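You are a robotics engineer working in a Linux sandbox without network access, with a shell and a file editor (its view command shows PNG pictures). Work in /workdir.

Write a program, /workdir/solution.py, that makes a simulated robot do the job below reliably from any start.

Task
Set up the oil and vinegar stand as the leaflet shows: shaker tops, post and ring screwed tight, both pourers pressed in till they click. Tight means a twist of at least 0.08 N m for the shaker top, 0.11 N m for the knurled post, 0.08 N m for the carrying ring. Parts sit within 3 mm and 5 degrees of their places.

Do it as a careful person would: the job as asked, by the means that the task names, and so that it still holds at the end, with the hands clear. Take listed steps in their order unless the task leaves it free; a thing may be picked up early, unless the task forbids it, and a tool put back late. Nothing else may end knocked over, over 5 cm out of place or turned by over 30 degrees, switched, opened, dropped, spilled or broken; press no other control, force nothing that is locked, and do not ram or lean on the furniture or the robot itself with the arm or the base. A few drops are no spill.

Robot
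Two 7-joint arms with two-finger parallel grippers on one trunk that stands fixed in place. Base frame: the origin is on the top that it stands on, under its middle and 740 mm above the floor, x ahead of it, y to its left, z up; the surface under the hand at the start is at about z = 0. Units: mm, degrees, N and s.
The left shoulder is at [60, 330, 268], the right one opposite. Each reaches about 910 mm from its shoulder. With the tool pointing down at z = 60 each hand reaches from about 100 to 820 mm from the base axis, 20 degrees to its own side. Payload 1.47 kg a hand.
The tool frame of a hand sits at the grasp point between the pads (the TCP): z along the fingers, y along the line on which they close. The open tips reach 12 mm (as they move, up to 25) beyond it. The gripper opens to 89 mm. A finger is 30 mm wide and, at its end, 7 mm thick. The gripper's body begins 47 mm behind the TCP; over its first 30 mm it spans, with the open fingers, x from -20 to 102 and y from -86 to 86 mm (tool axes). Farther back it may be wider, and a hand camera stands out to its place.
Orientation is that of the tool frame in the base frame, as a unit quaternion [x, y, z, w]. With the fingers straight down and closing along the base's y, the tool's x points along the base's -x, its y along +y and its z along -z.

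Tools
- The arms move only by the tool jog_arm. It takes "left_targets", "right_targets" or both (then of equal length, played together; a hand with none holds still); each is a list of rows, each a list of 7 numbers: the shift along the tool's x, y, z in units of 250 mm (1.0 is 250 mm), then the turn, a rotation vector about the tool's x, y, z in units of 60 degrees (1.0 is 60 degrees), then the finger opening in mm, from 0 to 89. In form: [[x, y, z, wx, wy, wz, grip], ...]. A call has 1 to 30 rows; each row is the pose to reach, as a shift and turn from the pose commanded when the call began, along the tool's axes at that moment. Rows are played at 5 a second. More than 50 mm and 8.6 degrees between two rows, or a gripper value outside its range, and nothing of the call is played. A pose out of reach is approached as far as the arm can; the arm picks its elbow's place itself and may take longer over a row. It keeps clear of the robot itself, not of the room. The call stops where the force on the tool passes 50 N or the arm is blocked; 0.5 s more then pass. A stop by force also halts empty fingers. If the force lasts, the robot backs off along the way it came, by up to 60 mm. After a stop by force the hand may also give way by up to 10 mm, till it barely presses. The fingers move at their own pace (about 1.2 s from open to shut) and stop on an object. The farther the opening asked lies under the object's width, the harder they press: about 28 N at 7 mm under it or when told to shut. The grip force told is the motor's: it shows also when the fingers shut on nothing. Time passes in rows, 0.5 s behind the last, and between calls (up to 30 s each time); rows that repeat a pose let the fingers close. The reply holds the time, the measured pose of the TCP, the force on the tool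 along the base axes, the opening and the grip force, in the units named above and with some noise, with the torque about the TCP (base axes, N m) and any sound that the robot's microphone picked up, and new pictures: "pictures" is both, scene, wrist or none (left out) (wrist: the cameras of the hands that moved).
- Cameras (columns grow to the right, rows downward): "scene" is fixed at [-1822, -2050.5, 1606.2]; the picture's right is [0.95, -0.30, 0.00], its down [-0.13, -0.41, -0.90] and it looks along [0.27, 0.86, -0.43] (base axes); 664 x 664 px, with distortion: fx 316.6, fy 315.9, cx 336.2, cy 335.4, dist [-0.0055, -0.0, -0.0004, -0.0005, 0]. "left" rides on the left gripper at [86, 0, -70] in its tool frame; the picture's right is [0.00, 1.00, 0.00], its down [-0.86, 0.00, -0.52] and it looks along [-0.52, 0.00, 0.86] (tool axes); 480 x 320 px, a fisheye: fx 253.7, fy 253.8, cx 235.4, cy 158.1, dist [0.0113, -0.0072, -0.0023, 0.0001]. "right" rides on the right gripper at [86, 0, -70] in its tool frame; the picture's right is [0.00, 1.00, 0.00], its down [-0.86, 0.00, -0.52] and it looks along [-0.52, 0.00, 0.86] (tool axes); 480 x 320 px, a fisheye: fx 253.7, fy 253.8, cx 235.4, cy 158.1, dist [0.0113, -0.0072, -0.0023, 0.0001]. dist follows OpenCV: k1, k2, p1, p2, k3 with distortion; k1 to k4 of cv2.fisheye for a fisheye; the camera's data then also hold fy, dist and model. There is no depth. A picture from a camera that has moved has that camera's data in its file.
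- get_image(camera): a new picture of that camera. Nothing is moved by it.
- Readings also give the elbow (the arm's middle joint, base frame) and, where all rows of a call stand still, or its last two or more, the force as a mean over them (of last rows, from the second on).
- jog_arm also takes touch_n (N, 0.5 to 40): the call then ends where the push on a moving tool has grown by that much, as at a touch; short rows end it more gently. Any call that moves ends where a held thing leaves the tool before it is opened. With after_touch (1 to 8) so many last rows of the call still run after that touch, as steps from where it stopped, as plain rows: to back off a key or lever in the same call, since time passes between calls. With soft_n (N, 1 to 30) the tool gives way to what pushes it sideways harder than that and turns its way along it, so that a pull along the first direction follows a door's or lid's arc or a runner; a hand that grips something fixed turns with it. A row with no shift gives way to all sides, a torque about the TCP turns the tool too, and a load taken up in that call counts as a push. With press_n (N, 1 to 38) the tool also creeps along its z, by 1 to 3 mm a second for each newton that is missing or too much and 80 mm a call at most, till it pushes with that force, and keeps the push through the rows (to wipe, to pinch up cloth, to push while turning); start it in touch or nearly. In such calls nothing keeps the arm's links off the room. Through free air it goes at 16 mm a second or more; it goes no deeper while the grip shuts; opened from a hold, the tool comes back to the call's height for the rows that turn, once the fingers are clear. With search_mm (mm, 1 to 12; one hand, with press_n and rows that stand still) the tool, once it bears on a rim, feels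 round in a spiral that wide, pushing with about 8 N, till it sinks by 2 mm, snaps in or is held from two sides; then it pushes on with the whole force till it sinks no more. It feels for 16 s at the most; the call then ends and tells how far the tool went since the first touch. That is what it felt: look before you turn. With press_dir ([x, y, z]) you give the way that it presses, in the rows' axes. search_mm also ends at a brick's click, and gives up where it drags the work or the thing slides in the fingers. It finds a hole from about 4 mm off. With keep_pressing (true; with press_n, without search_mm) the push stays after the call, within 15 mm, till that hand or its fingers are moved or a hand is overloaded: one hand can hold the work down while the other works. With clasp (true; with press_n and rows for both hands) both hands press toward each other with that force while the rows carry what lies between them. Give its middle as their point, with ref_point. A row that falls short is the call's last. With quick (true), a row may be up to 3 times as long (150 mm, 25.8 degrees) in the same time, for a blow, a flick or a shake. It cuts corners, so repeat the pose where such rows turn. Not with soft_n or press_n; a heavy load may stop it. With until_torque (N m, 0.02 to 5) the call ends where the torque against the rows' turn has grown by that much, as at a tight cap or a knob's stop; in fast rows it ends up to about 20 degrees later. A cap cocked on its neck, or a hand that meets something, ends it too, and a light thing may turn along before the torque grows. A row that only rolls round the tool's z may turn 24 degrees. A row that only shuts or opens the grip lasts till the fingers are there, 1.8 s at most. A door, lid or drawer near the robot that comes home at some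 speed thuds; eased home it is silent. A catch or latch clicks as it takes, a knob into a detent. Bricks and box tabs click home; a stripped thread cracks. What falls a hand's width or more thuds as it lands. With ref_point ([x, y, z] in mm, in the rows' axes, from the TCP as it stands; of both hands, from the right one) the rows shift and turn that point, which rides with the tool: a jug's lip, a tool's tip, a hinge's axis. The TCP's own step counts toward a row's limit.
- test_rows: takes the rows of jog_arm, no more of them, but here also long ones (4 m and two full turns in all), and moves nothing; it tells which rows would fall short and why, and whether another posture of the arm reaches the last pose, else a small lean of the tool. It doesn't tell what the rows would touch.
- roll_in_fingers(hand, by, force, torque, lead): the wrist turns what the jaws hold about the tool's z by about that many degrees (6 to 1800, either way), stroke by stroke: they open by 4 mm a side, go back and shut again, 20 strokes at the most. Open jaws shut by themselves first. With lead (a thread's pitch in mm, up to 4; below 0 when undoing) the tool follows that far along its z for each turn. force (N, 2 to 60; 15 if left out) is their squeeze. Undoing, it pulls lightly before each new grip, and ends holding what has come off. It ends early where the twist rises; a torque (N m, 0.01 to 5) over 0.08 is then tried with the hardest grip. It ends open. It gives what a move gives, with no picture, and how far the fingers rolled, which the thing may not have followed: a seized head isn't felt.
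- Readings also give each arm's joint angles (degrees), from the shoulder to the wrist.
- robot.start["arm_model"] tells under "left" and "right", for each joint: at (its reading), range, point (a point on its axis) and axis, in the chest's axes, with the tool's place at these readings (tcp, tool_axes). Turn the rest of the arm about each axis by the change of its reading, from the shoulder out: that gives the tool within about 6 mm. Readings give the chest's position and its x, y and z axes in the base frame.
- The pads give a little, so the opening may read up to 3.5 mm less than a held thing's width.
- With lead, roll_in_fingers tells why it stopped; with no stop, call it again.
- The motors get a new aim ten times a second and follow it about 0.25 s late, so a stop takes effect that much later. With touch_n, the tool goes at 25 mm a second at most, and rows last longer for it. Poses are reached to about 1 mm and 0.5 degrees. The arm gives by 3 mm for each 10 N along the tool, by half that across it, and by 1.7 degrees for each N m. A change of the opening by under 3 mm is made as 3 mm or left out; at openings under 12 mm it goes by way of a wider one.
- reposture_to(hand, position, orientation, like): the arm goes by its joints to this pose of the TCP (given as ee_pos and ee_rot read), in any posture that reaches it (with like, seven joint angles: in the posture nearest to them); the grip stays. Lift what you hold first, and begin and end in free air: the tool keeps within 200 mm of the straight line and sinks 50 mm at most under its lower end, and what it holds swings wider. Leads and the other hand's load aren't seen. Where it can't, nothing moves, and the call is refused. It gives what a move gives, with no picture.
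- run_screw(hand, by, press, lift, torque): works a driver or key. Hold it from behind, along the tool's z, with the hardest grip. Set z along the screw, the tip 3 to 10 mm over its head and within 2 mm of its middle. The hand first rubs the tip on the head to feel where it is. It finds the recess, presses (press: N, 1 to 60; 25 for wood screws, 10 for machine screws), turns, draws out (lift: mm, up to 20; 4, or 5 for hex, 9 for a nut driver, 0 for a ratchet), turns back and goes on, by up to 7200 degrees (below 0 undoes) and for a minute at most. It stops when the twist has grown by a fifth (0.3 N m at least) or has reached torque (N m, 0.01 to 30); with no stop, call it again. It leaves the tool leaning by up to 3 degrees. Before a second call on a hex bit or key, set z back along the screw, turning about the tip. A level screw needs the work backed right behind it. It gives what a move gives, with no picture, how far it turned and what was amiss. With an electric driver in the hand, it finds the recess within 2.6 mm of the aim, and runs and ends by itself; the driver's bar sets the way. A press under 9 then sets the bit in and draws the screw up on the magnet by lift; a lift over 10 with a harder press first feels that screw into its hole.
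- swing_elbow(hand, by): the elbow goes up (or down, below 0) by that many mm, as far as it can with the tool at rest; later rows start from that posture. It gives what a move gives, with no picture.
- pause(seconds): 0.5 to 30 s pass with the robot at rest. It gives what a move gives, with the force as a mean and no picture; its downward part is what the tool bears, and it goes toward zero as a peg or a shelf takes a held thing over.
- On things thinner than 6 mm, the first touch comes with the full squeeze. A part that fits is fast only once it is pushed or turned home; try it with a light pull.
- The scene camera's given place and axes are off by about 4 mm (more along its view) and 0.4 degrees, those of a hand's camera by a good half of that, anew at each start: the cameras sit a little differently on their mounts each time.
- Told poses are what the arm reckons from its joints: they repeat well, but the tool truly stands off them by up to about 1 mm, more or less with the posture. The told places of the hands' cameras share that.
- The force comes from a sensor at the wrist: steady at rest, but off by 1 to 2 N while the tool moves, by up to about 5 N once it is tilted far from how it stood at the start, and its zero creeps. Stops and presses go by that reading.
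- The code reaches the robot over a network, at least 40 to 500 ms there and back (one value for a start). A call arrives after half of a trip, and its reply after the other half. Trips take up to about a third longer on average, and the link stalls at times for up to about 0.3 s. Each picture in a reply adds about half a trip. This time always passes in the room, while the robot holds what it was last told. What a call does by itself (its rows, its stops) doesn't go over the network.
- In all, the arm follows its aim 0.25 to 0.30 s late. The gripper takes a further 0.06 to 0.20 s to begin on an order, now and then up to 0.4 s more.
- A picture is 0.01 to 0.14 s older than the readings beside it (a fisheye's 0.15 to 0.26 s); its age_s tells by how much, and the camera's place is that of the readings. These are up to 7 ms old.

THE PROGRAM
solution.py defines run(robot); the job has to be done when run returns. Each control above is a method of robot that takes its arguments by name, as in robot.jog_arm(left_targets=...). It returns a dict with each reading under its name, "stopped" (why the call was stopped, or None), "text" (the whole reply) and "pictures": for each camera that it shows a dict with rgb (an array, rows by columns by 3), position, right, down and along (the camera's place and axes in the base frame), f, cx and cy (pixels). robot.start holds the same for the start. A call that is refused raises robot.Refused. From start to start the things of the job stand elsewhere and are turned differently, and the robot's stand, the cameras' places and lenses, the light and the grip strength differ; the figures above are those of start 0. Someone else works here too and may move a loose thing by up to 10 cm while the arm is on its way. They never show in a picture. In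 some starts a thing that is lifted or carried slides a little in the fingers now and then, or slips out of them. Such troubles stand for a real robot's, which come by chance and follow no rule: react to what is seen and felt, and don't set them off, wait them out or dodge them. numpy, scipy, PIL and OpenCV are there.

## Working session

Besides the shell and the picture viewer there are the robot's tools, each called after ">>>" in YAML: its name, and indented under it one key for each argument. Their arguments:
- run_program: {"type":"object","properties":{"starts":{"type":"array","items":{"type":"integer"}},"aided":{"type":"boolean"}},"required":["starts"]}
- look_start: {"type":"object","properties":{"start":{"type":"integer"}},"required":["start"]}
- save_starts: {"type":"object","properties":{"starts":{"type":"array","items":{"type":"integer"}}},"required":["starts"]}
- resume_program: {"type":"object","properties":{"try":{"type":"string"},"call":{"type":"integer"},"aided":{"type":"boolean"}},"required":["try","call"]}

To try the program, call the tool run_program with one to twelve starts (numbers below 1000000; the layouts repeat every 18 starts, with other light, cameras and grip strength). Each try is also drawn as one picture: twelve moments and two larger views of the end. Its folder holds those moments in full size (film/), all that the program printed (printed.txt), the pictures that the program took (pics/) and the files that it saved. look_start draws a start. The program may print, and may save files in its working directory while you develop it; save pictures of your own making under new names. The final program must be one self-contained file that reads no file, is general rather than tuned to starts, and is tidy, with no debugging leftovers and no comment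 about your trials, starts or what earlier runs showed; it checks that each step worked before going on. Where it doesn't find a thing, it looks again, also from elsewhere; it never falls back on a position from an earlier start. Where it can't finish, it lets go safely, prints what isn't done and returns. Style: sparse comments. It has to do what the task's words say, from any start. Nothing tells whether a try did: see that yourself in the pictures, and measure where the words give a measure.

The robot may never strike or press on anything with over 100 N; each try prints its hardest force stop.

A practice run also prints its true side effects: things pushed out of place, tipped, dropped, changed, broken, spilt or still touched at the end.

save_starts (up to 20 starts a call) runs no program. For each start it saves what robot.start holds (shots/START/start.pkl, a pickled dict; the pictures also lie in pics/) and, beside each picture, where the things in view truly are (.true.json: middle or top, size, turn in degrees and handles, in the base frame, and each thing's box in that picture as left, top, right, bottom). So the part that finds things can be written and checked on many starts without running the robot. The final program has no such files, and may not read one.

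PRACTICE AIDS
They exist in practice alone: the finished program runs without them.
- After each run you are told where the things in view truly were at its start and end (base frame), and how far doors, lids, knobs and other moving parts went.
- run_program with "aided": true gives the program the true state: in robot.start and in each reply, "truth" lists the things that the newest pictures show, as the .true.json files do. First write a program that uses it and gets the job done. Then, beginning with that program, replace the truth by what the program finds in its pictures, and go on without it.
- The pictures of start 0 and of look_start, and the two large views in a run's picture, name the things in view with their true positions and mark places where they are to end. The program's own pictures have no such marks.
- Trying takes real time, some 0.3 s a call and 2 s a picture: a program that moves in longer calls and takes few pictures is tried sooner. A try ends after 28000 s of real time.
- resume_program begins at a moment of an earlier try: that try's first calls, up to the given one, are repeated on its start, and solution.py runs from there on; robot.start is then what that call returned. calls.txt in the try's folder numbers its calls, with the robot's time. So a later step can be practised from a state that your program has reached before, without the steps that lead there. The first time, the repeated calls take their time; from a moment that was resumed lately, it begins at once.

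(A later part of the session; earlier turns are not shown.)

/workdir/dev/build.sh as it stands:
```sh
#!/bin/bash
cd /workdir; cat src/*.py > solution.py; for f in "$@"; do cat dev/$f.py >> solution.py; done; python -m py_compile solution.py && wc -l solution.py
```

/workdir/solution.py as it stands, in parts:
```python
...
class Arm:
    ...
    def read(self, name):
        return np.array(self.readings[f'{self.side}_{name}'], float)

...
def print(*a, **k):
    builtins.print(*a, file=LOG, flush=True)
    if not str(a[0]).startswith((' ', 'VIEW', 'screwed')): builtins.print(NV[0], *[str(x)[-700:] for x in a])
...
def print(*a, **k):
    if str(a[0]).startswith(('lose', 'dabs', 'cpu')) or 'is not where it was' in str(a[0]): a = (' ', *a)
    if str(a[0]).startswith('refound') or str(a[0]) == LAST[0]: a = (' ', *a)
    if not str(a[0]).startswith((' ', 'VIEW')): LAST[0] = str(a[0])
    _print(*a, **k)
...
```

>>> run_program:
  starts: [12,17,10,3]
  aided: true

```text
start 12: the program ran to its end; ended at 1776 s after 846 calls; force stops 0; side effects: none; picture: runs/071_start12/film.png
truly, at the start (base frame, mm): salt shaker middle [267.0, -314.0, 29.0], turned -101.0 degrees; pepper shaker middle [196.0, 253.0, 29.0], turned 16.0 degrees; oil bottle middle [166.0, -34.0, 58.0], turned -40.0 degrees; vinegar bottle middle [207.0, 113.0, 58.0], turned -10.0 degrees; shaker top middle [696.0, -230.0, 9.0], turned -12.0 degrees; shaker top middle [348.0, -350.0, 9.0], turned -36.0 degrees; knurled post middle [478.0, -174.0, 75.0], turned -47.0 degrees; carrying ring middle [446.0, -424.0, 7.0], turned 39.0 degrees; pourer middle [428.0, -241.0, 11.0], turned -156.0 degrees; pourer middle [514.0, -83.0, 11.0], turned 105.0 degrees; leaflet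 middle [524.0, 125.0, 133.0], turned -47.0 degrees; marble plinth middle [322.0, -102.0, 20.0], turned -45.0 degrees; fittings block middle [519.0, -218.0, 10.0], turned -47.0 degrees
truly, at the end (base frame, mm): salt shaker middle [264.0, -96.0, 49.0], turned 46.0 degrees; pepper shaker middle [328.0, -160.0, 49.0], turned -47.0 degrees; oil bottle middle [302.0, -41.0, 78.0], turned -108.0 degrees; vinegar bottle middle [384.0, -122.0, 78.0], turned 14.0 degrees; shaker top middle [328.0, -160.0, 77.0], turned 110.0 degrees; shaker top middle [264.0, -96.0, 77.0], turned 157.0 degrees; knurled post middle [330.0, -94.0, 90.0], turned -26.0 degrees; carrying ring middle [330.0, -94.0, 179.0], turned -44.0 degrees; pourer middle [384.0, -122.0, 151.0], turned -123.0 degrees; pourer middle [302.0, -41.0, 151.0], turned 79.0 degrees; leaflet middle [525.0, 126.0, 133.0], turned -47.0 degrees
10 RECOVERED salt shaker 4
11 no free way for the right arm
17 stopped (right hand): the held thing left the tool; the commanded pose is now the measured one
22 BAD FIND pepper shaker 0.66 [368.9  51.7  23. ] truth [374.0, 55.0, 17.0] -36.0 90 err [-5.1 -3.3  6. ]
31 RECOVERED pepper shaker 19
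42 reposture_to was refused: it found no way there; nothing moved
42 stopped (left hand): the held thing left the tool; the commanded pose is now the measured one
47 RECOVERED shaker top 9
56 RECOVERED knurled post 5
62 BAD FIND carrying ring 0.75 [ 379.4 -211.3    6.7] truth [382.0, -216.0, 16.0] 42.0 121 err [-2.6  4.7 -9.3]
64 RECOVERED carrying ring 4
72 RECOVERED oil bottle 4
83 the vinegar bottle does not go in
84 RECOVERED vinegar bottle 10
100 The stand is set up.

start 17: the program ran to its end; ended at 1087 s after 686 calls; force stops 1, the hardest at 50 N; side effects: none; picture: runs/071_start17/film.png
truly, at the start (base frame, mm): salt shaker middle [143.0, -167.0, 29.0], turned -116.0 degrees; pepper shaker middle [358.0, 21.0, 29.0], turned -27.0 degrees; oil bottle middle [387.0, -48.0, 58.0], turned -53.0 degrees; vinegar bottle middle [126.0, 42.0, 58.0], turned 34.0 degrees; shaker top middle [544.0, -220.0, 9.0], turned -61.0 degrees; shaker top middle [451.0, -133.0, 9.0], turned 172.0 degrees; knurled post middle [438.0, -219.0, 75.0], turned -45.0 degrees; carrying ring middle [569.0, -425.0, 7.0], turned -87.0 degrees; pourer middle [314.0, -351.0, 11.0], turned -97.0 degrees; pourer middle [425.0, -392.0, 11.0], turned 118.0 degrees; fittings block middle [481.0, -262.0, 10.0], turned -45.0 degrees; leaflet middle [468.0, 128.0, 133.0], turned -48.0 degrees; marble plinth middle [286.0, -138.0, 20.0], turned -45.0 degrees; water glass middle [930.0, -230.0, 45.0], turned -20.0 degrees
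truly, at the end (base frame, mm): salt shaker middle [229.0, -131.0, 49.0], turned 134.0 degrees; pepper shaker middle [293.0, -195.0, 49.0], turned 135.0 degrees; oil bottle middle [267.0, -76.0, 78.0], turned -27.0 degrees; vinegar bottle middle [348.0, -158.0, 78.0], turned -53.0 degrees; shaker top middle [293.0, -195.0, 77.0], turned 153.0 degrees; shaker top middle [229.0, -131.0, 77.0], turned -16.0 degrees; knurled post middle [295.0, -129.0, 90.0], turned 135.0 degrees; carrying ring middle [295.0, -129.0, 179.0], turned -43.0 degrees; pourer middle [267.0, -76.0, 151.0], turned 136.0 degrees; leaflet middle [468.0, 128.0, 133.0], turned -48.0 degrees
14 RECOVERED salt shaker 8
20 BAD FIND pepper shaker 0.7 [346.3   4.1  21.3] truth [352.0, -1.0, 29.0] -32.0 0 err [-5.7  5.1 -7.7]
20 no way to take hold of the pepper shaker where it lay
24 RECOVERED pepper shaker 8
36 RECOVERED shaker top 5
44 RECOVERED knurled post 4
52 RECOVERED carrying ring 4
60 RECOVERED oil bottle 4
67 stopped (right hand): the held thing left the tool; the commanded pose is now the measured one
71 RECOVERED vinegar bottle 9
86 The stand is set up.

start 10: the program ran to its end; ended at 1250 s after 803 calls; force stops 1, the hardest at 50 N; side effects: none; picture: runs/071_start10/film.png
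truly, at the start (base frame, mm): salt shaker middle [380.0, 238.0, 29.0], turned 57.0 degrees; pepper shaker middle [378.0, 174.0, 29.0], turned -9.0 degrees; oil bottle middle [182.0, 106.0, 58.0], turned -152.0 degrees; vinegar bottle middle [455.0, -26.0, 58.0], turned -63.0 degrees; shaker top middle [183.0, -311.0, 9.0], turned -91.0 degrees; shaker top middle [386.0, -230.0, 9.0], turned 155.0 degrees; knurled post middle [290.0, -259.0, 75.0], turned -86.0 degrees; carrying ring middle [160.0, -128.0, 7.0], turned -135.0 degrees; pourer middle [491.0, -430.0, 11.0], turned 135.0 degrees; pourer middle [438.0, -123.0, 11.0], turned -177.0 degrees; leaflet middle [620.0, -136.0, 133.0], turned -93.0 degrees; marble plinth middle [305.0, -50.0, 20.0], turned -90.0 degrees; fittings block middle [294.0, -319.0, 10.0], turned -86.0 degrees; water glass middle [695.0, -570.0, 45.0], turned -65.0 degrees
truly, at the end (base frame, mm): salt shaker middle [368.0, -175.0, 49.0], turned 117.0 degrees; pepper shaker middle [409.0, -256.0, 49.0], turned 27.0 degrees; oil bottle middle [421.0, -133.0, 78.0], turned -167.0 degrees; vinegar bottle middle [474.0, -237.0, 78.0], turned -108.0 degrees; shaker top middle [409.0, -256.0, 77.0], turned 144.0 degrees; shaker top middle [368.0, -175.0, 77.0], turned -53.0 degrees; knurled post middle [431.0, -194.0, 90.0], turned 116.0 degrees; carrying ring middle [431.0, -194.0, 179.0], turned -61.0 degrees; pourer middle [421.0, -133.0, 151.0], turned 85.0 degrees; pourer middle [474.0, -237.0, 151.0], turned -142.0 degrees
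10 RECOVERED salt shaker 4
27 RECOVERED shaker top 4
37 the knurled post does not sit in the hand as meant
42 RECOVERED knurled post 11
61 RECOVERED carrying ring 6
69 RECOVERED oil bottle 4
73 no way to take hold of the vinegar bottle where it lay
79 RECOVERED vinegar bottle 8
85 no way to take hold of the pourer where it lay
102 RECOVERED pourer 9
106 The stand is set up.

start 3: the program ran to its end; ended at 1017 s after 687 calls; force stops 0; side effects: none; picture: runs/071_start3/film.png
truly, at the start (base frame, mm): salt shaker middle [440.0, -34.0, 29.0], turned 135.0 degrees; pepper shaker middle [413.0, 78.0, 29.0], turned 157.0 degrees; oil bottle middle [339.0, 270.0, 58.0], turned 158.0 degrees; vinegar bottle middle [395.0, 381.0, 58.0], turned -55.0 degrees; shaker top middle [126.0, -165.0, 9.0], turned -25.0 degrees; shaker top middle [212.0, -271.0, 9.0], turned -120.0 degrees; knurled post middle [358.0, -142.0, 75.0], turned -94.0 degrees; carrying ring middle [172.0, -12.0, 7.0], turned 73.0 degrees; pourer middle [542.0, -191.0, 11.0], turned -102.0 degrees; pourer middle [210.0, -130.0, 11.0], turned 128.0 degrees; fittings block middle [353.0, -202.0, 10.0], turned -94.0 degrees; marble plinth middle [305.0, 50.0, 20.0], turned -90.0 degrees; leaflet middle [636.0, 133.0, 133.0], turned -92.0 degrees
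truly, at the end (base frame, mm): salt shaker middle [271.0, 93.0, 49.0], turned 89.0 degrees; pepper shaker middle [269.0, 3.0, 49.0], turned -1.0 degrees; oil bottle middle [337.0, 104.0, 78.0], turned -115.0 degrees; vinegar bottle middle [335.0, -11.0, 78.0], turned -117.0 degrees; shaker top middle [269.0, 3.0, 77.0], turned 98.0 degrees; shaker top middle [271.0, 93.0, 77.0], turned 60.0 degrees; knurled post middle [317.0, 47.0, 90.0], turned -86.0 degrees; carrying ring middle [317.0, 47.0, 179.0], turned -91.0 degrees; pourer middle [335.0, -11.0, 151.0], turned 18.0 degrees; pourer middle [337.0, 104.0, 151.0], turned 56.0 degrees
11 RECOVERED salt shaker 5
30 RECOVERED shaker top 4
37 stopped in row 5 (right hand): the held thing left the tool; the commanded pose is now the measured one
41 RECOVERED knurled post 7
50 stopped (left hand): the held thing left the tool; the commanded pose is now the measured one
54 RECOVERED carrying ring 9
62 RECOVERED oil bottle 4
83 The stand is set up.
```

```bash
cd /workdir && f() { sed -E 's/moved \[[^]]*\] \[[^]]*\]//; s/\.0\b//g; s/ +/ /g' | cut -c1-200; }; for r in 10 17; do echo == $r; n=$(grep -n "stops so far" runs/071_start$r/log.txt | head -1 | cut -d: -f1); sed -n "$((n-14)),$((n+5))p" runs/071_start$r/log.txt | f; done; grep "fit plinth\|^VIEW" runs/071_start10/log.txt | awk '/^VIEW/{v=$2;next} {match($0,/truth \[[^]]*\] [^ ]*/); t=substr($0,RSTART,RLENGTH); if (t!=l) print v, t; l=t}'
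```

```text
== 10
 459 r jog2 {'touch_n': 7} [323.6 -56.8 150.1] q [ 4 32 2 131 70 105 -164] w 19.6 F [ 0.3 -0.4 -1.8] Tz 0.10 
 461 r jog14 {'touch_n': 5} [323.1 -56.2 142.7] q [ 4 33 2 131 70 104 -165] w 19.6 F [ 0.7 -0.5 -2.1] Tz 0.15 row 8 (right hand): the force on the tool changed by as much as was asked; 
 dab knurled post h 4.8 fit 4.6
 462 r jog2 [323.4 -55.9 153.3] q [ 4 31 2 132 70 104 -164] w 19.6 F [ 0.1 -0.7 -2.2] Tz 0.05 
 463 r jog1 [321.7 -58.4 157.9] q [ 4 31 2 132 69 105 -163] w 19.6 F [ 0.4 0.1 -2.3] Tz 0.15 
 464 r jog2 {'touch_n': 7} [321.6 -58.8 150.5] q [ 4 32 2 131 69 104 -164] w 19.6 F [ 0.5 0. -2.1] Tz 0.15 
 466 r jog14 {'touch_n': 5} [321.7 -58.1 143.1] q [ 4 33 2 131 69 104 -164] w 19.6 F [ 0.5 0. -1.4] Tz 0.16 row 8 (right hand): the force on the tool changed by as much as was asked; 
 dab knurled post h 5.2 fit 5
 467 r jog2 [320.7 -58. 153.5] q [ 4 31 3 132 69 104 -164] w 19.6 F [ 0.2 -0.1 -2.2] Tz 0.10 
 468 r jog1 [324.3 -58.6 157. ] q [ 3 31 3 132 70 105 -163] w 19.6 F [ 0.5 -0.4 -2.2] Tz 0.13 
 469 r jog2 {'touch_n': 7} [324.3 -58.4 149.9] q [ 3 32 3 131 70 104 -164] w 19.6 F [ 0.2 -0.6 -2.4] Tz 0.08 
 471 r jog14 {'touch_n': 5} [324.2 -57.7 141.9] q [ 3 34 3 131 69 104 -164] w 19.6 F [ 2.1 -1.1 4.1] Tz 0.37 row 8 (right hand): the force on the tool changed by as much as was asked; 
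 dab knurled post h 3.9 fit 3.8
 dabs knurled post 6
 473 r jog5 [325.2 -57.3 138.3] q [ 4 34 3 130 69 103 -164] w 19.6 F [1.4 0.5 2.1] Tz 0.28 row 5 (right hand): the force on the tool passed its limit at 50 N (the rea {'stops so far': '1, the hardest 
 474 r jog1 [324.7 -57.2 137.9] q [ 4 34 3 130 69 103 -164] w 30 F [ 0.3 -0.1 0. ] Tz 0.12 {'stops so far': '1, the hardest at 50 N'}
 476 r jog3 [348.7 -99.4 137.5] q [ 0 34 0 126 63 106 -162] w 30 F [-9.7 14.6 23.8] Tz -0.26 {'stops so far': '1, the hardest at 50 N'}
RECOVERED knurled post 11
VIEW 43 look right cpu 49
 fit plinth 0.28 truth [402, -160, 20] -66 0 err [-95.3 109.2 61.7]
== 17
 cal 0.65 [-0.3 -0.2 1.4]
VIEW 17 look left cpu 21
 203 l rep [335.4 173.7 252.1] q [ 26 -37 0 147 6 64 139] w 88.9 F [-0.3 0.3 -0.1] Tz -0.01 
VIEW 18 look left cpu 22
 208 l rep [281. -88. 250.4] q [ 58 4 5 108 -2 73 158] w 88.9 F [-0.4 0.5 0.1] Tz -0.01 
VIEW 19 look left cpu 23
 213 l rep [304.1 142. 261.9] q [ 40 -29 -1 138 -2 76 166] w 88.9 F [-0.1 0.4 0. ] Tz -0.01 
VIEW 20 look left cpu 24
 refound pepper shaker 4 0.7 [346.3 4.1 21.3] 151 truth [352, -1, 29] -32 0 err [-5.7 5.1 -7.7]
BAD FIND pepper shaker 0.7 [346.3 4.1 21.3] truth [352, -1, 29] -32 0 err [-5.7 5.1 -7.7]
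 228 l jog1 [304.2 142. 261.8] q [ 40 -29 -1 138 -2 76 166] w 0 F [-0.2 -0.1 0.1] Tz -0.01 
 229 l rep [345.8 -3.6 147.7] q [ 48 -1 0 133 4 46 130] w 0 F [-0.2 0.3 -0.2] Tz -0.01 
 233 l jog15 {'touch_n': 4} [345.7 -7.3 88.3] q [ 48 6 1 136 4 35 129] w 0 F [-0.1 0.1 -0.3] Tz -0.01 
 234 l jog4 {'touch_n': 4} [346.4 -7.9 81.8] q [ 48 7 1 136 4 34 129] w 0 F [ 0.2 -0.3 1. ] Tz -0.01 row 4 (left hand): the force on the tool changed by as much as was asked; t 
 238 l jog16 [336.4 16.9 81.9] q [ 47 3 1 141 5 33 128] w 0 F [-0.2 0. 0.1] Tz -0.01 row 16 (left hand): the force on the tool passed its limit at 50 N (the rea {'stops so far': '1, the hardest at 50 
 240 l jog6 [337.1 20.6 141.5] q [ 46 -5 1 139 4 44 128] w 0 F [-0.2 0.3 0.2] Tz -0.01 {'stops so far': '1, the hardest at 50 N'}
 lose pepper shaker in plan_grasp [346.3 4.1 21.3] truth [352, -1, 29] -32 0 err [-5.7 5.1 -7.7]
no way to take hold of the pepper shaker where it lay
 242 l jog1 [337. 20.5 141.2] q [ 46 -5 1 139 4 44 128] w 12 F [-0.2 0.3 0.2] Tz -0.01 {'stops so far': '1, the hardest at 50 N'}
 243 l jog2 [337. 23.7 181.4] q [ 46 -9 1 136 4 51 128] w 12 F [-0.2 0.3 -0.2] Tz -0.01 {'stops so far': '1, the hardest at 50 N'}
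10 truth [305.0, -50.0, 20.0] -90.0
42 truth [388.0, -134.0, 20.0] -68.0
43 truth [402.0, -160.0, 20.0] -66.0
46 truth [420.0, -199.0, 20.0] -63.0
```

```bash
cd /workdir && f() { sed -E 's/moved \[[^]]*\] \[[^]]*\]//; s/\.0\b//g; s/ +/ /g; s/q \[[^]]*\]//; s/\(right hand\): the force on the tool//; s/.stops so far.*//' | cut -c1-130; }; awk "/^VIEW 36 /,/^VIEW 47 /" runs/071_start10/log.txt | grep -v "cal " | f | awk '/ fit knurled/{l=$0;next} {if(l)print l; l=""; print}' | grep -v "jog1 \[3\|jog2 " | head -90
```

```text
VIEW 36 look right cpu 44
 fit plinth 0.78 truth [305, -50, 20] -90 0 err [ 0.1 0.4 22.3]
 fit knurled post 0.73 truth [293, -133, 27] 179 86 err [ 0.4 -0.6 1. ]
 388 r jog1 [ 298.6 -189.2 87.4]  w 46.4 F [ 0.2 -0.7 -0.5] Tz 0.01 
 391 r jog9 {'touch_n': 7} [ 289. -185.7 42.6]  w 46.4 F [ 0.4 -0.3 -0.2] Tz 0.03 
 392 r jog1 [ 289.1 -186. 42.9]  w 19.6 F [ 0.4 -0.7 0.1] Tz 0.02 
 394 r jog5 [ 289.6 -185.6 68. ]  w 19.6 F [ 3.2 -0.7 -2.7] Tz -0.25 
 395 r rep [ 422.1 -261.9 114.9]  w 22.4 F [-2.9 2.4 -3. ] Tz 0.23 
 397 r rep [ 416.9 -320.9 63.2]  w 21.6 F [ 3.4 1. -1.1] Tz -0.43 
VIEW 37 look right cpu 44
 fit knurled post 0.28 truth [408, -263, 41] -169 89 err [ -7.1 -12.4 -10. ]
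the knurled post does not sit in the hand as meant
 402 r jog1 [ 415. -320.5 88.1]  w 21.6 F [ 2.6 1.2 -1.8] Tz -0.33 
 404 r rep [ 450.4 -493.3 59.6]  w 19.2 F [ 0.2 0. -0.6] Tz -0.03 
VIEW 38 look right cpu 45
 fit knurled post 0.6 truth [419, -446, 22] -163 103 err [ 2.3 -2.2 5.3]
 407 r jog3 [ 455.6 -501.7 45.8]  w 19.2 F [ 0.5 -0.7 -2.4] Tz 0.04 
 410 r jog21 {'touch_n': 5} [ 455.6 -500.8 35.2]  w 19.2 F [ 0.1 -0.1 -1.5] Tz 0.05 row 6  changed by as much as was asked; 
 dab knurled post h 4.7 fit 1.4
 411 r jog1 [ 455.6 -502.1 35.3]  w 29.6 F [ 0.6 -0.3 -0.3] Tz 0.04 
 412 r jog3 [ 462.3 -512.7 93.5]  w 29.6 F [ 0.1 0. -0.2] Tz 0.03 
 lose knurled post in set_down [ 421.9 -449.8 9.7] truth [419, -446, 22] -163 103 err [ 2.9 -3.8 -12.3]
 414 r jog4 [ 462.4 -511.8 173.9]  w 29.6 F [ 0.4 -0.3 0. ] Tz 0.03 
 416 r jog1 [ 462.3 -512.1 173.5]  w 88.4 F [ 0.5 -0.5 -0.2] Tz 0.03 
 418 r rep [ 481.3 -351.5 223. ]  w 88.4 F [ 0.5 -0.3 -0.5] Tz 0.01 
VIEW 39 look right cpu 46
 422 r rep [ 385.9 -471.4 273.7]  w 88.4 F [ 0.3 -0.4 -0.3] Tz 0.01 
VIEW 40 look right cpu 47
 refound knurled post 2 0.91 [ 420.8 -448.7 9.7] 89 truth [420, -449, 10] -146 90 err [ 0.8 0.3 -0.3]
 426 r jog1 [ 385.9 -471.5 273.5]  w 46.4 F [ 0.1 -0.6 -0.6] Tz 0.00 
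 427 r rep [ 394.5 -408.6 86.6]  w 46.4 F [ 0.6 -0.6 -0.5] Tz 0.01 
VIEW 41 look right cpu 48
 fit pourer 0.85 truth [491, -430, 11] 135 90 err [-0.3 -0.9 -0. ]
 fit knurled post 0.88 truth [420, -449, 10] -146 90 err [ 1.1 -0.3 -0.3]
 430 r jog1 [ 395. -408.7 72.1]  w 46.4 F [ 0.6 -0.2 -0.2] Tz 0.01 
 432 r jog9 {'touch_n': 7} [ 394.3 -408.8 27.1]  w 46.4 F [ 0.4 -0.6 -0.5] Tz 0.01 
 434 r jog1 [ 394.6 -408.7 26.7]  w 19.6 F [ 0.5 -1.2 -0.4] Tz -0.02 
 435 r jog5 [ 394.3 -408.1 51.3]  w 19.6 F [ 0.4 0. -2.2] Tz 0.01 
 437 r rep [ 465. -293.9 120.3]  w 19.6 F [ 0.1 -0.8 -2.2] Tz 0.01 
 438 r rep [ 382.1 -186.2 144.4]  w 19.6 F [ 0.5 -0.3 -2.5] Tz 0.08 
 440 r rep [ 367.4 -112.5 246.4]  w 19.6 F [ 0.5 0.1 -2.4] Tz 0.16 
 441 r rep [324.6 -61.2 176.5]  w 19.6 F [0.9 2.4 4.3] Tz 0.15 
VIEW 42 look right cpu 48
 fit knurled post 0.39 truth [326, -62, 131] -95 19 err [ -2.3 3. -16.5]
 fit plinth 0.51 truth [388, -134, 20] -68 0 err [-83.7 88. 22.5]
 fit plinth 0.6 truth [388, -134, 20] -68 0 err [-96.5 102.3 22.7]
 446 r jog14 {'touch_n': 5} [322.3 -56.8 145.3]  w 19.6 F [-0.2 -0.3 -1.5] Tz 0.05 row 6  changed by as much as was asked; 
 dab knurled post h 7.3 fit 7.1
 451 r jog14 {'touch_n': 5} [323.5 -59.3 145.4]  w 19.6 F [ 0.3 -0.1 -2.2] Tz 0.12 row 6  changed by as much as was asked; 
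 dab knurled post h 7.6 fit 7.3
 456 r jog14 {'touch_n': 5} [322.2 -56.4 143.7]  w 19.6 F [-0.1 -0.2 -2.1] Tz 0.06 row 7  changed by as much as was asked; 
 dab knurled post h 5.5 fit 5.5
 461 r jog14 {'touch_n': 5} [323.1 -56.2 142.7]  w 19.6 F [ 0.7 -0.5 -2.1] Tz 0.15 row 8  changed by as much as was asked; 
 dab knurled post h 4.8 fit 4.6
 466 r jog14 {'touch_n': 5} [321.7 -58.1 143.1]  w 19.6 F [ 0.5 0. -1.4] Tz 0.16 row 8  changed by as much as was asked; 
 dab knurled post h 5.2 fit 5
 471 r jog14 {'touch_n': 5} [324.2 -57.7 141.9]  w 19.6 F [ 2.1 -1.1 4.1] Tz 0.37 row 8  changed by as much as was asked; 
 dab knurled post h 3.9 fit 3.8
 dabs knurled post 6
 473 r jog5 [325.2 -57.3 138.3]  w 19.6 F [1.4 0.5 2.1] Tz 0.28 row 5  passed its limit at 50 N (the rea {
 476 r jog3 [348.7 -99.4 137.5]  w 30 F [-9.7 14.6 23.8] Tz -0.26 {
RECOVERED knurled post 11
VIEW 43 look right cpu 49
 fit plinth 0.28 truth [402, -160, 20] -66 0 err [-95.3 109.2 61.7]
 fit plinth 0.21 truth [402, -160, 20] -66 0 err [-84.2 112.2 61.5]
 lose plinth in check_stand [304.3 -46. 20.1] truth [402, -160, 20] -66 0 err [-97.7 114. 0.1]
 the plinth is not where it was
 484 r jog6 [ 373.6 -144. 263.8]  w 30 F [0.4 0. 0. ] Tz 0.13 {
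 486 r jog1 [ 373.7 -143.9 263.5]  w 88.4 F [ 0.2 -0.3 -0.1] Tz 0.09 {
 487 r rep [ 260.1 -102.9 233.7]  w 88.4 F [ 0.3 -0.3 -0.3] Tz 0.04 {
 489 r rep [258.9 -70.2 293.8]  w 88.4 F [ 0.3 -0.3 -0.1] Tz 0.00 {
VIEW 44 look right cpu 50
 493 r rep [166.9 53.1 261.7]  w 88.4 F [ 0.5 -0.2 0. ] Tz 0.01 {
VIEW 45 look right cpu 50
 found plinth 2 0.84 [ 420.3 -197.9 20.1] 0 truth [420, -199, 20] -63 0 err [0.3 1.1 0.1]
 498 r jog1 [166.1 52.9 260.7]  w 31.6 F [ 0.7 -0.7 -0.3] Tz 0.00 {
 499 r rep [328.5 -38.3 238.9]  w 31.6 F [ 0.4 -0.2 -0.3] Tz 0.01 {
 501 r rep [ 431.2 -191.4 217.9]  w 31.6 F [ 0. -0.3 -0.2] Tz 0.01 {
VIEW 46 look right cpu 52
 fit plinth 0.73 truth [420, -199, 20] -63 0 err [-0.3 0.6 61.5]
 fit knurled post 0.09 truth [293, -1, 10] -148 90 err [ 138.3 -194.2 83.5]
 lose knurled post in reach_down [ 430.3 -192.9 93.5] truth [293, -1, 10] -148 90 err [ 137.3 -191.9 83.5]
screwed knurled post 0
 the knurled post is not where it was
 509 r jog1 [ 430.9 -192.6 217.6]  w 88.8 F [ 0.1 -0.5 -0.6] Tz 0.00 {
 511 r rep [ 401.2 -123.5 278.3]  w 88.8 F [ 0.7 -0.4 -0.2] Tz 0.02 {
VIEW 47 look right cpu 52
```

```bash
cd /workdir && dev/build.sh && cp solution.py dev/solution_v15.py && awk 'length > 130' solution.py | wc -l; awk '{ if (length > m) m = length } END { print m }' solution.py; python -m pyflakes solution.py 2>&1 | head; python - <<'E'
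import re, ast, collections
s = open('/workdir/solution.py').read(); t = ast.parse(s)
names = collections.Counter(re.findall(r'[A-Za-z_]\w*', s))
defs = set()
for n in ast.walk(t):
    if isinstance(n, (ast.FunctionDef, ast.ClassDef)): defs.add(n.name)
    if isinstance(n, ast.Name) and isinstance(n.ctx, ast.Store): defs.add(n.id)
    if isinstance(n, ast.Attribute) and isinstance(n.ctx, ast.Store): defs.add(n.attr)
    if isinstance(n, ast.arg): defs.add(n.arg)
print('used once:', [d for d in defs if names[d] < 2])
E
grep -n "#" solution.py | grep -v "# -----" | cut -c1-170; grep -n "print(\|open(\|truth" solution.py; grep -h "passed its limit" runs/071_start17/*.txt | cut -c1-400 | head -2
```

```text
1896 solution.py
0
130
python3.13: No module named pyflakes
used once: []
15:FRONT, WALL = -390, 490  # the table's edges, from the middle of the stand
92:# How a material stands out at its outline: the change of red, green and blue. The first four take any contrast.
588:        if reach < 5:  # on the log scale a blurred edge would shift toward its dark side
648:        # A shift of all edges outward or inward may be blur, so it tells little of the distance.
658:# A part is gripped at spot, where it is width wide, with the finger tips depth beyond that point.
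659:# Pitch 0 is a hand that comes down the spot's z axis; one that comes from the side sits higher by shift.
1063:# Lightness, yellowness and redness of each material, counted from the table's, and how much they vary.
1123:        shares = np.sort(shares)[:, -2:]  # further materials may well be hidden
1247:SEEN, CLEAR, SURE = .42, .66, .7  # shares of a thing's edges that show in the pictures
1480:            # A part is not looked for while a larger one of its material is missing, whose foot might pass for it.
1513:# Places to try round a seat: along the camera's line of sight, where the picture tells least, and across it.
1773:        # A stop that comes too soon counts only if a new grip meets it again.
1870:            print(trouble)
1892:        print('Not done: ' + ', '.join(undone) if undone else 'The stand is set up.')
  238 l jog16  [336.4  16.9  81.9] q [ 47   3   1 141   5  33 128] w 0.0 F [-0.2  0.   0.1] Tz -0.01 row 16 (left hand): the force on the tool passed its limit at 50 N (the rea {'stops so far': '1, the hardest at 50 N'}
```

>>> run_program:
  starts: [88,89,90,91,92,93]

```text
start 88: the program ran to its end; ended at 602 s after 387 calls; force stops 0; side effects: none; picture: runs/072_start88/film.png
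truly, at the start (base frame, mm): salt shaker middle [804.0, -127.0, 29.0], turned 159.0 degrees; pepper shaker middle [750.0, -2.0, 29.0], turned -121.0 degrees; oil bottle middle [574.0, 184.0, 58.0], turned 34.0 degrees; vinegar bottle middle [631.0, -97.0, 58.0], turned -83.0 degrees; shaker top middle [506.0, 138.0, 9.0], turned 175.0 degrees; shaker top middle [285.0, -181.0, 9.0], turned -38.0 degrees; knurled post middle [269.0, -56.0, 75.0], turned -179.0 degrees; carrying ring middle [529.0, -140.0, 7.0], turned 77.0 degrees; pourer middle [252.0, 78.0, 11.0], turned -40.0 degrees; pourer middle [443.0, -174.0, 11.0], turned -1.0 degrees; leaflet middle [559.0, -318.0, 133.0], turned 179.0 degrees; marble plinth middle [450.0, -5.0, 20.0], turned -180.0 degrees; fittings block middle [209.0, -57.0, 10.0], turned -179.0 degrees
truly, at the end (base frame, mm): salt shaker middle [495.0, 31.0, 49.0], turned 90.0 degrees; pepper shaker middle [405.0, 31.0, 49.0], turned 2.0 degrees; oil bottle middle [508.0, -35.0, 78.0], turned 77.0 degrees; vinegar bottle middle [392.0, -34.0, 78.0], turned -16.0 degrees; shaker top middle [495.0, 31.0, 77.0], turned 10.0 degrees; shaker top middle [405.0, 31.0, 77.0], turned 155.0 degrees; knurled post middle [450.0, -17.0, 90.0], turned -149.0 degrees; carrying ring middle [450.0, -17.0, 179.0], turned -1.0 degrees; pourer middle [392.0, -34.0, 151.0], turned 106.0 degrees; pourer middle [508.0, -35.0, 151.0], turned 45.0 degrees; leaflet middle [559.0, -318.0, 133.0], turned 179.0 degrees
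The stand is set up.

start 89: the program ran to its end; ended at 690 s after 379 calls; force stops 0; side effects: none; picture: runs/072_start89/film.png
truly, at the start (base frame, mm): salt shaker middle [143.0, -167.0, 29.0], turned -116.0 degrees; pepper shaker middle [358.0, 21.0, 29.0], turned -27.0 degrees; oil bottle middle [387.0, -48.0, 58.0], turned -53.0 degrees; vinegar bottle middle [126.0, 42.0, 58.0], turned 34.0 degrees; shaker top middle [544.0, -220.0, 9.0], turned -61.0 degrees; shaker top middle [451.0, -133.0, 9.0], turned 172.0 degrees; knurled post middle [438.0, -219.0, 75.0], turned -45.0 degrees; carrying ring middle [569.0, -425.0, 7.0], turned -87.0 degrees; pourer middle [314.0, -351.0, 11.0], turned -97.0 degrees; pourer middle [425.0, -392.0, 11.0], turned 118.0 degrees; leaflet middle [468.0, 128.0, 133.0], turned -48.0 degrees; fittings block middle [481.0, -262.0, 10.0], turned -45.0 degrees; marble plinth middle [286.0, -138.0, 20.0], turned -45.0 degrees
truly, at the end (base frame, mm): salt shaker middle [229.0, -132.0, 49.0], turned -134.0 degrees; pepper shaker middle [293.0, -195.0, 49.0], turned -46.0 degrees; oil bottle middle [267.0, -76.0, 78.0], turned 40.0 degrees; vinegar bottle middle [349.0, -157.0, 78.0], turned -89.0 degrees; shaker top middle [229.0, -132.0, 77.0], turned 48.0 degrees; shaker top middle [293.0, -195.0, 77.0], turned -41.0 degrees; knurled post middle [295.0, -129.0, 90.0], turned -68.0 degrees; carrying ring middle [295.0, -129.0, 179.0], turned -45.0 degrees; pourer middle [267.0, -76.0, 151.0], turned 134.0 degrees; meze plate middle [194.0, 506.0, 10.0], turned -70.0 degrees; leaflet middle [468.0, 128.0, 133.0], turned -48.0 degrees
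The stand is set up.

start 90: the program ran to its end; ended at 612 s after 409 calls; force stops 0; side effects: none; picture: runs/072_start90/film.png
truly, at the start (base frame, mm): salt shaker middle [272.0, 148.0, 29.0], turned -31.0 degrees; pepper shaker middle [229.0, -221.0, 29.0], turned 173.0 degrees; oil bottle middle [418.0, 136.0, 58.0], turned -130.0 degrees; vinegar bottle middle [149.0, 120.0, 58.0], turned -165.0 degrees; shaker top middle [257.0, -326.0, 9.0], turned 134.0 degrees; shaker top middle [180.0, -341.0, 9.0], turned -79.0 degrees; knurled post middle [368.0, -246.0, 75.0], turned -91.0 degrees; carrying ring middle [440.0, -21.0, 7.0], turned -56.0 degrees; pourer middle [67.0, -185.0, 11.0], turned -88.0 degrees; pourer middle [125.0, -161.0, 11.0], turned 48.0 degrees; marble plinth middle [305.0, -50.0, 20.0], turned -90.0 degrees; fittings block middle [367.0, -306.0, 10.0], turned -91.0 degrees; leaflet middle [635.0, -140.0, 133.0], turned -100.0 degrees; water glass middle [695.0, -570.0, 45.0], turned -65.0 degrees
truly, at the end (base frame, mm): salt shaker middle [270.0, -5.0, 49.0], turned -1.0 degrees; pepper shaker middle [269.0, -95.0, 49.0], turned 179.0 degrees; oil bottle middle [335.0, 8.0, 78.0], turned 137.0 degrees; vinegar bottle middle [335.0, -109.0, 78.0], turned -138.0 degrees; shaker top middle [269.0, -95.0, 77.0], turned -99.0 degrees; shaker top middle [270.0, -5.0, 77.0], turned 64.0 degrees; knurled post middle [317.0, -50.0, 90.0], turned -90.0 degrees; carrying ring middle [317.0, -50.0, 179.0], turned -90.0 degrees; pourer middle [335.0, -109.0, 151.0], turned 17.0 degrees; pourer middle [335.0, 8.0, 151.0], turned 13.0 degrees
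The stand is set up.

start 91: the program ran to its end; ended at 620 s after 373 calls; force stops 0; side effects: none; picture: runs/072_start91/film.png
truly, at the start (base frame, mm): salt shaker middle [241.0, 56.0, 29.0], turned -151.0 degrees; pepper shaker middle [199.0, 108.0, 29.0], turned -60.0 degrees; oil bottle middle [27.0, 148.0, 58.0], turned -20.0 degrees; vinegar bottle middle [143.0, 48.0, 58.0], turned -103.0 degrees; shaker top middle [366.0, -253.0, 9.0], turned -34.0 degrees; shaker top middle [669.0, -63.0, 9.0], turned 92.0 degrees; knurled post middle [495.0, -181.0, 75.0], turned -54.0 degrees; carrying ring middle [208.0, -196.0, 7.0], turned -142.0 degrees; pourer middle [430.0, -17.0, 11.0], turned -145.0 degrees; pourer middle [395.0, -336.0, 11.0], turned 12.0 degrees; leaflet middle [474.0, 191.0, 133.0], turned -51.0 degrees; fittings block middle [530.0, -229.0, 10.0], turned -54.0 degrees; marble plinth middle [322.0, -102.0, 20.0], turned -45.0 degrees
truly, at the end (base frame, mm): salt shaker middle [265.0, -96.0, 49.0], turned -135.0 degrees; pepper shaker middle [328.0, -160.0, 49.0], turned -46.0 degrees; oil bottle middle [302.0, -40.0, 78.0], turned 107.0 degrees; vinegar bottle middle [384.0, -122.0, 78.0], turned -27.0 degrees; shaker top middle [265.0, -96.0, 77.0], turned 139.0 degrees; shaker top middle [328.0, -160.0, 77.0], turned -159.0 degrees; knurled post middle [330.0, -94.0, 90.0], turned -47.0 degrees; carrying ring middle [330.0, -94.0, 179.0], turned -2.0 degrees; pourer middle [302.0, -40.0, 151.0], turned -165.0 degrees; pourer middle [384.0, -122.0, 151.0], turned -29.0 degrees; leaflet middle [474.0, 191.0, 133.0], turned -51.0 degrees
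The stand is set up.

start 92: the program ran to its end; ended at 710 s after 406 calls; force stops 0; side effects: none; picture: runs/072_start92/film.png
truly, at the start (base frame, mm): salt shaker middle [464.0, -151.0, 29.0], turned -47.0 degrees; pepper shaker middle [757.0, 67.0, 29.0], turned -20.0 degrees; oil bottle middle [603.0, 94.0, 58.0], turned 79.0 degrees; vinegar bottle middle [772.0, -163.0, 58.0], turned 92.0 degrees; shaker top middle [320.0, 112.0, 9.0], turned 26.0 degrees; shaker top middle [95.0, 143.0, 9.0], turned -91.0 degrees; knurled post middle [267.0, -93.0, 75.0], turned -172.0 degrees; carrying ring middle [488.0, 142.0, 7.0], turned 97.0 degrees; pourer middle [287.0, -6.0, 11.0], turned 161.0 degrees; pourer middle [232.0, 11.0, 11.0], turned 95.0 degrees; leaflet middle [516.0, -364.0, 133.0], turned -178.0 degrees; fittings block middle [208.0, -101.0, 10.0], turned -172.0 degrees; marble plinth middle [450.0, -5.0, 20.0], turned -180.0 degrees
truly, at the end (base frame, mm): salt shaker middle [495.0, 31.0, 49.0], turned -1.0 degrees; pepper shaker middle [405.0, 30.0, 49.0], turned -91.0 degrees; oil bottle middle [508.0, -36.0, 78.0], turned 109.0 degrees; vinegar bottle middle [392.0, -35.0, 78.0], turned 93.0 degrees; shaker top middle [495.0, 31.0, 77.0], turned 174.0 degrees; shaker top middle [405.0, 30.0, 77.0], turned 84.0 degrees; knurled post middle [450.0, -17.0, 90.0], turned -155.0 degrees; carrying ring middle [450.0, -17.0, 179.0], turned 2.0 degrees; pourer middle [508.0, -36.0, 151.0], turned 44.0 degrees; pourer middle [392.0, -35.0, 151.0], turned -172.0 degrees; leaflet middle [516.0, -364.0, 133.0], turned -178.0 degrees
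The stand is set up.

start 93: the program ran to its end; ended at 727 s after 405 calls; force stops 0; side effects: none; picture: runs/072_start93/film.png
truly, at the start (base frame, mm): salt shaker middle [440.0, -34.0, 29.0], turned 135.0 degrees; pepper shaker middle [413.0, 78.0, 29.0], turned 157.0 degrees; oil bottle middle [339.0, 270.0, 58.0], turned 158.0 degrees; vinegar bottle middle [395.0, 381.0, 58.0], turned -55.0 degrees; shaker top middle [126.0, -165.0, 9.0], turned -25.0 degrees; shaker top middle [212.0, -271.0, 9.0], turned -120.0 degrees; knurled post middle [358.0, -142.0, 75.0], turned -94.0 degrees; carrying ring middle [172.0, -12.0, 7.0], turned 73.0 degrees; pourer middle [542.0, -191.0, 11.0], turned -102.0 degrees; pourer middle [210.0, -130.0, 11.0], turned 128.0 degrees; leaflet middle [636.0, 133.0, 133.0], turned -92.0 degrees; fittings block middle [353.0, -202.0, 10.0], turned -94.0 degrees; marble plinth middle [305.0, 50.0, 20.0], turned -90.0 degrees
truly, at the end (base frame, mm): salt shaker middle [269.0, 95.0, 49.0], turned 90.0 degrees; pepper shaker middle [269.0, 5.0, 49.0], turned 178.0 degrees; oil bottle middle [336.0, 107.0, 78.0], turned -113.0 degrees; vinegar bottle middle [335.0, -8.0, 78.0], turned -145.0 degrees; shaker top middle [269.0, 95.0, 77.0], turned 167.0 degrees; shaker top middle [269.0, 5.0, 77.0], turned 29.0 degrees; knurled post middle [317.0, 50.0, 90.0], turned -62.0 degrees; carrying ring middle [317.0, 50.0, 179.0], turned 93.0 degrees; pourer middle [335.0, -8.0, 151.0], turned -31.0 degrees; pourer middle [336.0, 107.0, 151.0], turned 57.0 degrees
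The stand is set up.
```

```bash
cd /workdir && cat dev/final.py; python dev/final.py 072_start89; ls runs/072_start91; head -3 runs/072_start91/calls.txt | cut -c1-300; grep -n "until_torque" runs/072_start91/calls.txt | cut -c1-60 | tr '\n' ';' | cut -c1-1500
```

```text
# final.py RUN : true places in the last views against the seats, and a sheet of the last pictures
exec(open('/workdir/dev/load.py').read())
ims, lab = [], []
for d in sorted(glob.glob(f'/workdir/runs/{sys.argv[1]}*')):
    fs = sorted(glob.glob(d + '/v???.pkl'))
    if fs:
        v = load_view(fs[-1]); T = v.truth; pl = [t for t in T if 'plinth' in t['name']][0]
        P = inv(at(*pl['centre'][:2]) @ rot_z(pl['yaw']))
        want = [('salt', *SQUARE_SEATS[0], 49), ('pepper', *SQUARE_SEATS[1], 49), *[('top', *s, 77) for s in SQUARE_SEATS], ('post', *STUD, 90), ('ring', *STUD, 179), ('oil', *ROUND_SEATS[0], 78), ('vinegar', *ROUND_SEATS[1], 78), *[('pourer', *s, 151) for s in ROUND_SEATS]]
        print(os.path.basename(d), *('%s %.1f/%d' % (k, *min([(length(apply(P, np.array([t['centre']]))[0] - p), t['tilt']) for t in T if k in t['name']], default=(99, 99))) for k, *p in want))
    p = sorted(f for f in glob.glob(d + '/pics/*.png') if 'scene' not in f)[-1]
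    ims.append(cv2.imread(p)); lab.append(os.path.basename(d))
sheet(ims, 3, labels=lab)
calls.txt
film
film.png
pics
printed.txt
solution.py
1 1.4 s jog_arm
2 2.3 s jog_arm
3 4.7 s reposture_to
```

View /tmp/m.png

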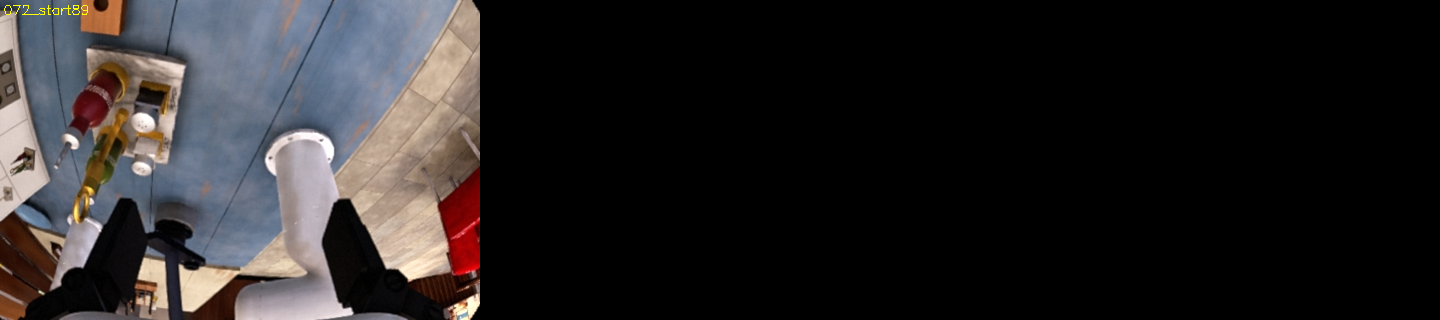

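```bash
cd /workdir && ls runs/072_start91/pics/*.png | xargs -n1 basename | tr '\n' ' '; echo; awk '{printf "%s%s ", ($4=="get_image" ? "\n" $1 "@" $2 " IMG" : substr($4,1,1)), ($4=="get_image" ? "" : sprintf("%.1f", $2-l)); l=$2}' runs/072_start91/calls.txt | sed -n '24,38p'
```

```text
000_left.png 000_right.png 000_scene.png 007_left.png 012_right.png 021_left.png 025_left.png 029_left.png 034_left.png 044_left.png 052_left.png 057_left.png 067_left.png 076_left.png 081_left.png 091_left.png 099_left.png 104_left.png 119_left.png 129_right.png 139_right.png 147_right.png 153_right.png 167_right.png 171_right.png 180_right.png 188_right.png 193_right.png 216_right.png 226_left.png 236_left.png 243_left.png 250_left.png 286_left.png 291_left.png 300_left.png 307_left.png 311_left.png 321_left.png 328_left.png 337_right.png 346_right.png 354_right.png 360_right.png 372_right.png 379_right.png 388_right.png 396_right.png 401_right.png 413_right.png 418_right.png 
149@244.4 IMG j1.5 j1.1 j2.6 j1.3 j1.4 p1.1 
156@253.6 IMG j2.0 r2.8 r2.7 p1.1 
161@262.4 IMG j1.5 j2.4 j1.5 j3.9 j1.2 j3.9 j1.5 j3.9 j1.2 j3.9 j1.5 j3.9 j1.2 j3.9 j1.5 j4.5 j1.2 j1.3 p1.1 
181@307.6 IMG j3.0 r1.7 r2.3 r1.5 r2.2 r2.0 r1.6 p1.1 
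190@323.1 IMG j1.5 j2.5 j2.0 j1.6 r1.9 r1.8 r1.8 p1.2 
199@337.5 IMG j1.5 j1.1 j2.8 j1.3 j1.3 p1.1 
206@346.7 IMG j1.8 r1.3 r2.9 r2.8 p1.1 
212@356.8 IMG j1.4 j2.4 j1.9 j2.7 j0.9 j1.0 j1.9 j0.9 j2.5 j1.6 j2.6 j1.9 j2.4 j1.5 j2.5 j1.9 j2.4 j1.7 j2.6 j1.9 j2.4 j2.1 j2.5 j1.8 j2.5 j1.7 j2.5 j1.6 j4.0 j1.7 j1.3 p1.1 
245@420.7 IMG j2.8 r1.7 r1.2 p1.1 
250@427.6 IMG j1.2 j2.6 j1.5 j1.7 r1.9 r1.8 p1.1 
258@439.5 IMG j1.7 j1.1 j4.7 j1.3 j1.3 p1.1 
265@450.8 IMG j3.0 r2.0 p1.1 
269@457.1 IMG j1.2 j2.6 j1.5 j1.7 r2.8 r2.5 r1.1 p1.1 
278@471.7 IMG j2.0 j1.1 j4.9 j1.2 j1.3 p1.1 
285@483.5 IMG j3.1 r1.3 r2.1 r1.6 r2.3 r1.6 p1.1 
```

```bash
cd /workdir && dev/build.sh aid && python - <<'E'
import cv2, numpy as np
ims=[cv2.imread(f'/workdir/runs/072_start91/pics/{n}_left.png') for n in (236,243,250,286)]
ims=[cv2.resize(i[60:300,120:360],None,fx=1.6,fy=1.6,interpolation=cv2.INTER_CUBIC) for i in ims]
cv2.imwrite('/tmp/m.png', np.hstack(ims))
E
```

```text
1998 solution.py
```

View /tmp/m.png

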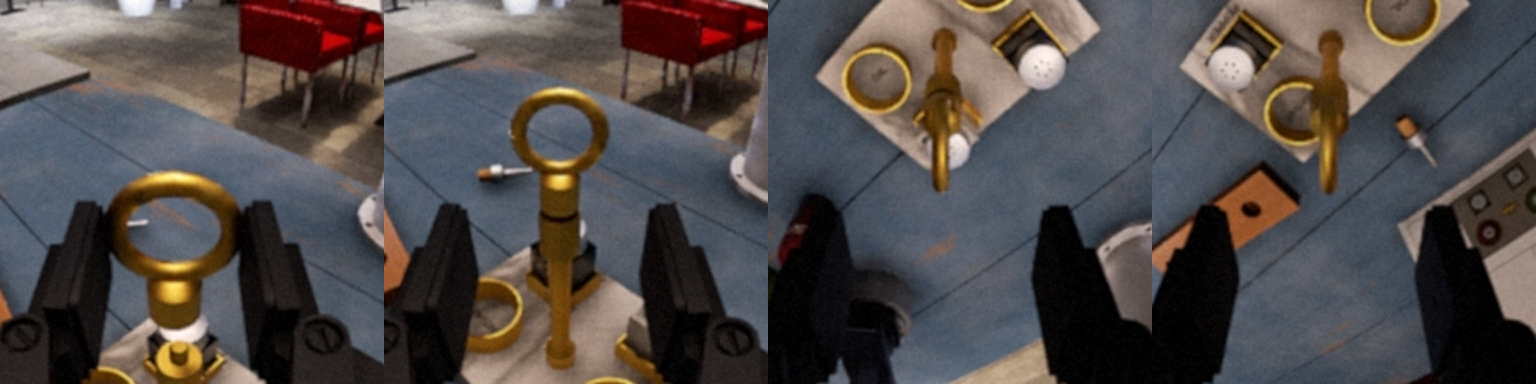

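>>> run_program:
  starts: [91]
  aided: true

```text
start 91: the program ran to its end; ended at 647 s after 392 calls; force stops 0; side effects: none; picture: runs/073_start91/film.png
truly, at the start (base frame, mm): salt shaker middle [241.0, 56.0, 29.0], turned -151.0 degrees; pepper shaker middle [199.0, 108.0, 29.0], turned -60.0 degrees; oil bottle middle [27.0, 148.0, 58.0], turned -20.0 degrees; vinegar bottle middle [143.0, 48.0, 58.0], turned -103.0 degrees; shaker top middle [366.0, -253.0, 9.0], turned -34.0 degrees; shaker top middle [669.0, -63.0, 9.0], turned 92.0 degrees; knurled post middle [495.0, -181.0, 75.0], turned -54.0 degrees; carrying ring middle [208.0, -196.0, 7.0], turned -142.0 degrees; pourer middle [430.0, -17.0, 11.0], turned -145.0 degrees; pourer middle [395.0, -336.0, 11.0], turned 12.0 degrees; leaflet middle [474.0, 191.0, 133.0], turned -51.0 degrees; fittings block middle [530.0, -229.0, 10.0], turned -54.0 degrees; marble plinth middle [322.0, -102.0, 20.0], turned -45.0 degrees
truly, at the end (base frame, mm): salt shaker middle [265.0, -96.0, 49.0], turned -137.0 degrees; pepper shaker middle [329.0, -160.0, 49.0], turned -47.0 degrees; oil bottle middle [303.0, -39.0, 78.0], turned 113.0 degrees; vinegar bottle middle [384.0, -122.0, 78.0], turned -4.0 degrees; shaker top middle [265.0, -96.0, 77.0], turned 121.0 degrees; shaker top middle [329.0, -160.0, 77.0], turned -156.0 degrees; knurled post middle [331.0, -94.0, 90.0], turned -59.0 degrees; carrying ring middle [331.0, -94.0, 179.0], turned -45.0 degrees; pourer middle [303.0, -39.0, 151.0], turned -1.0 degrees; pourer middle [384.0, -122.0, 151.0], turned -30.0 degrees; leaflet middle [474.0, 191.0, 133.0], turned -51.0 degrees
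31 stopped in row 5 (left hand): the held thing left the tool; the commanded pose is now the measured one
31 lose oil bottle in back_off [ 27.6 148.6  83. ] truth [27.0, 148.0, 58.0] -20.0 0 err [ 0.6  0.6 25. ]
33 refound oil bottle 2 0.67 [ 24.9 147.6  58. ] 0.0 truth [25.0, 148.0, 58.0] -23.0 0 err [-0.1 -0.4  0. ]
50 The stand is set up.
50 cpu 43.064878426
```

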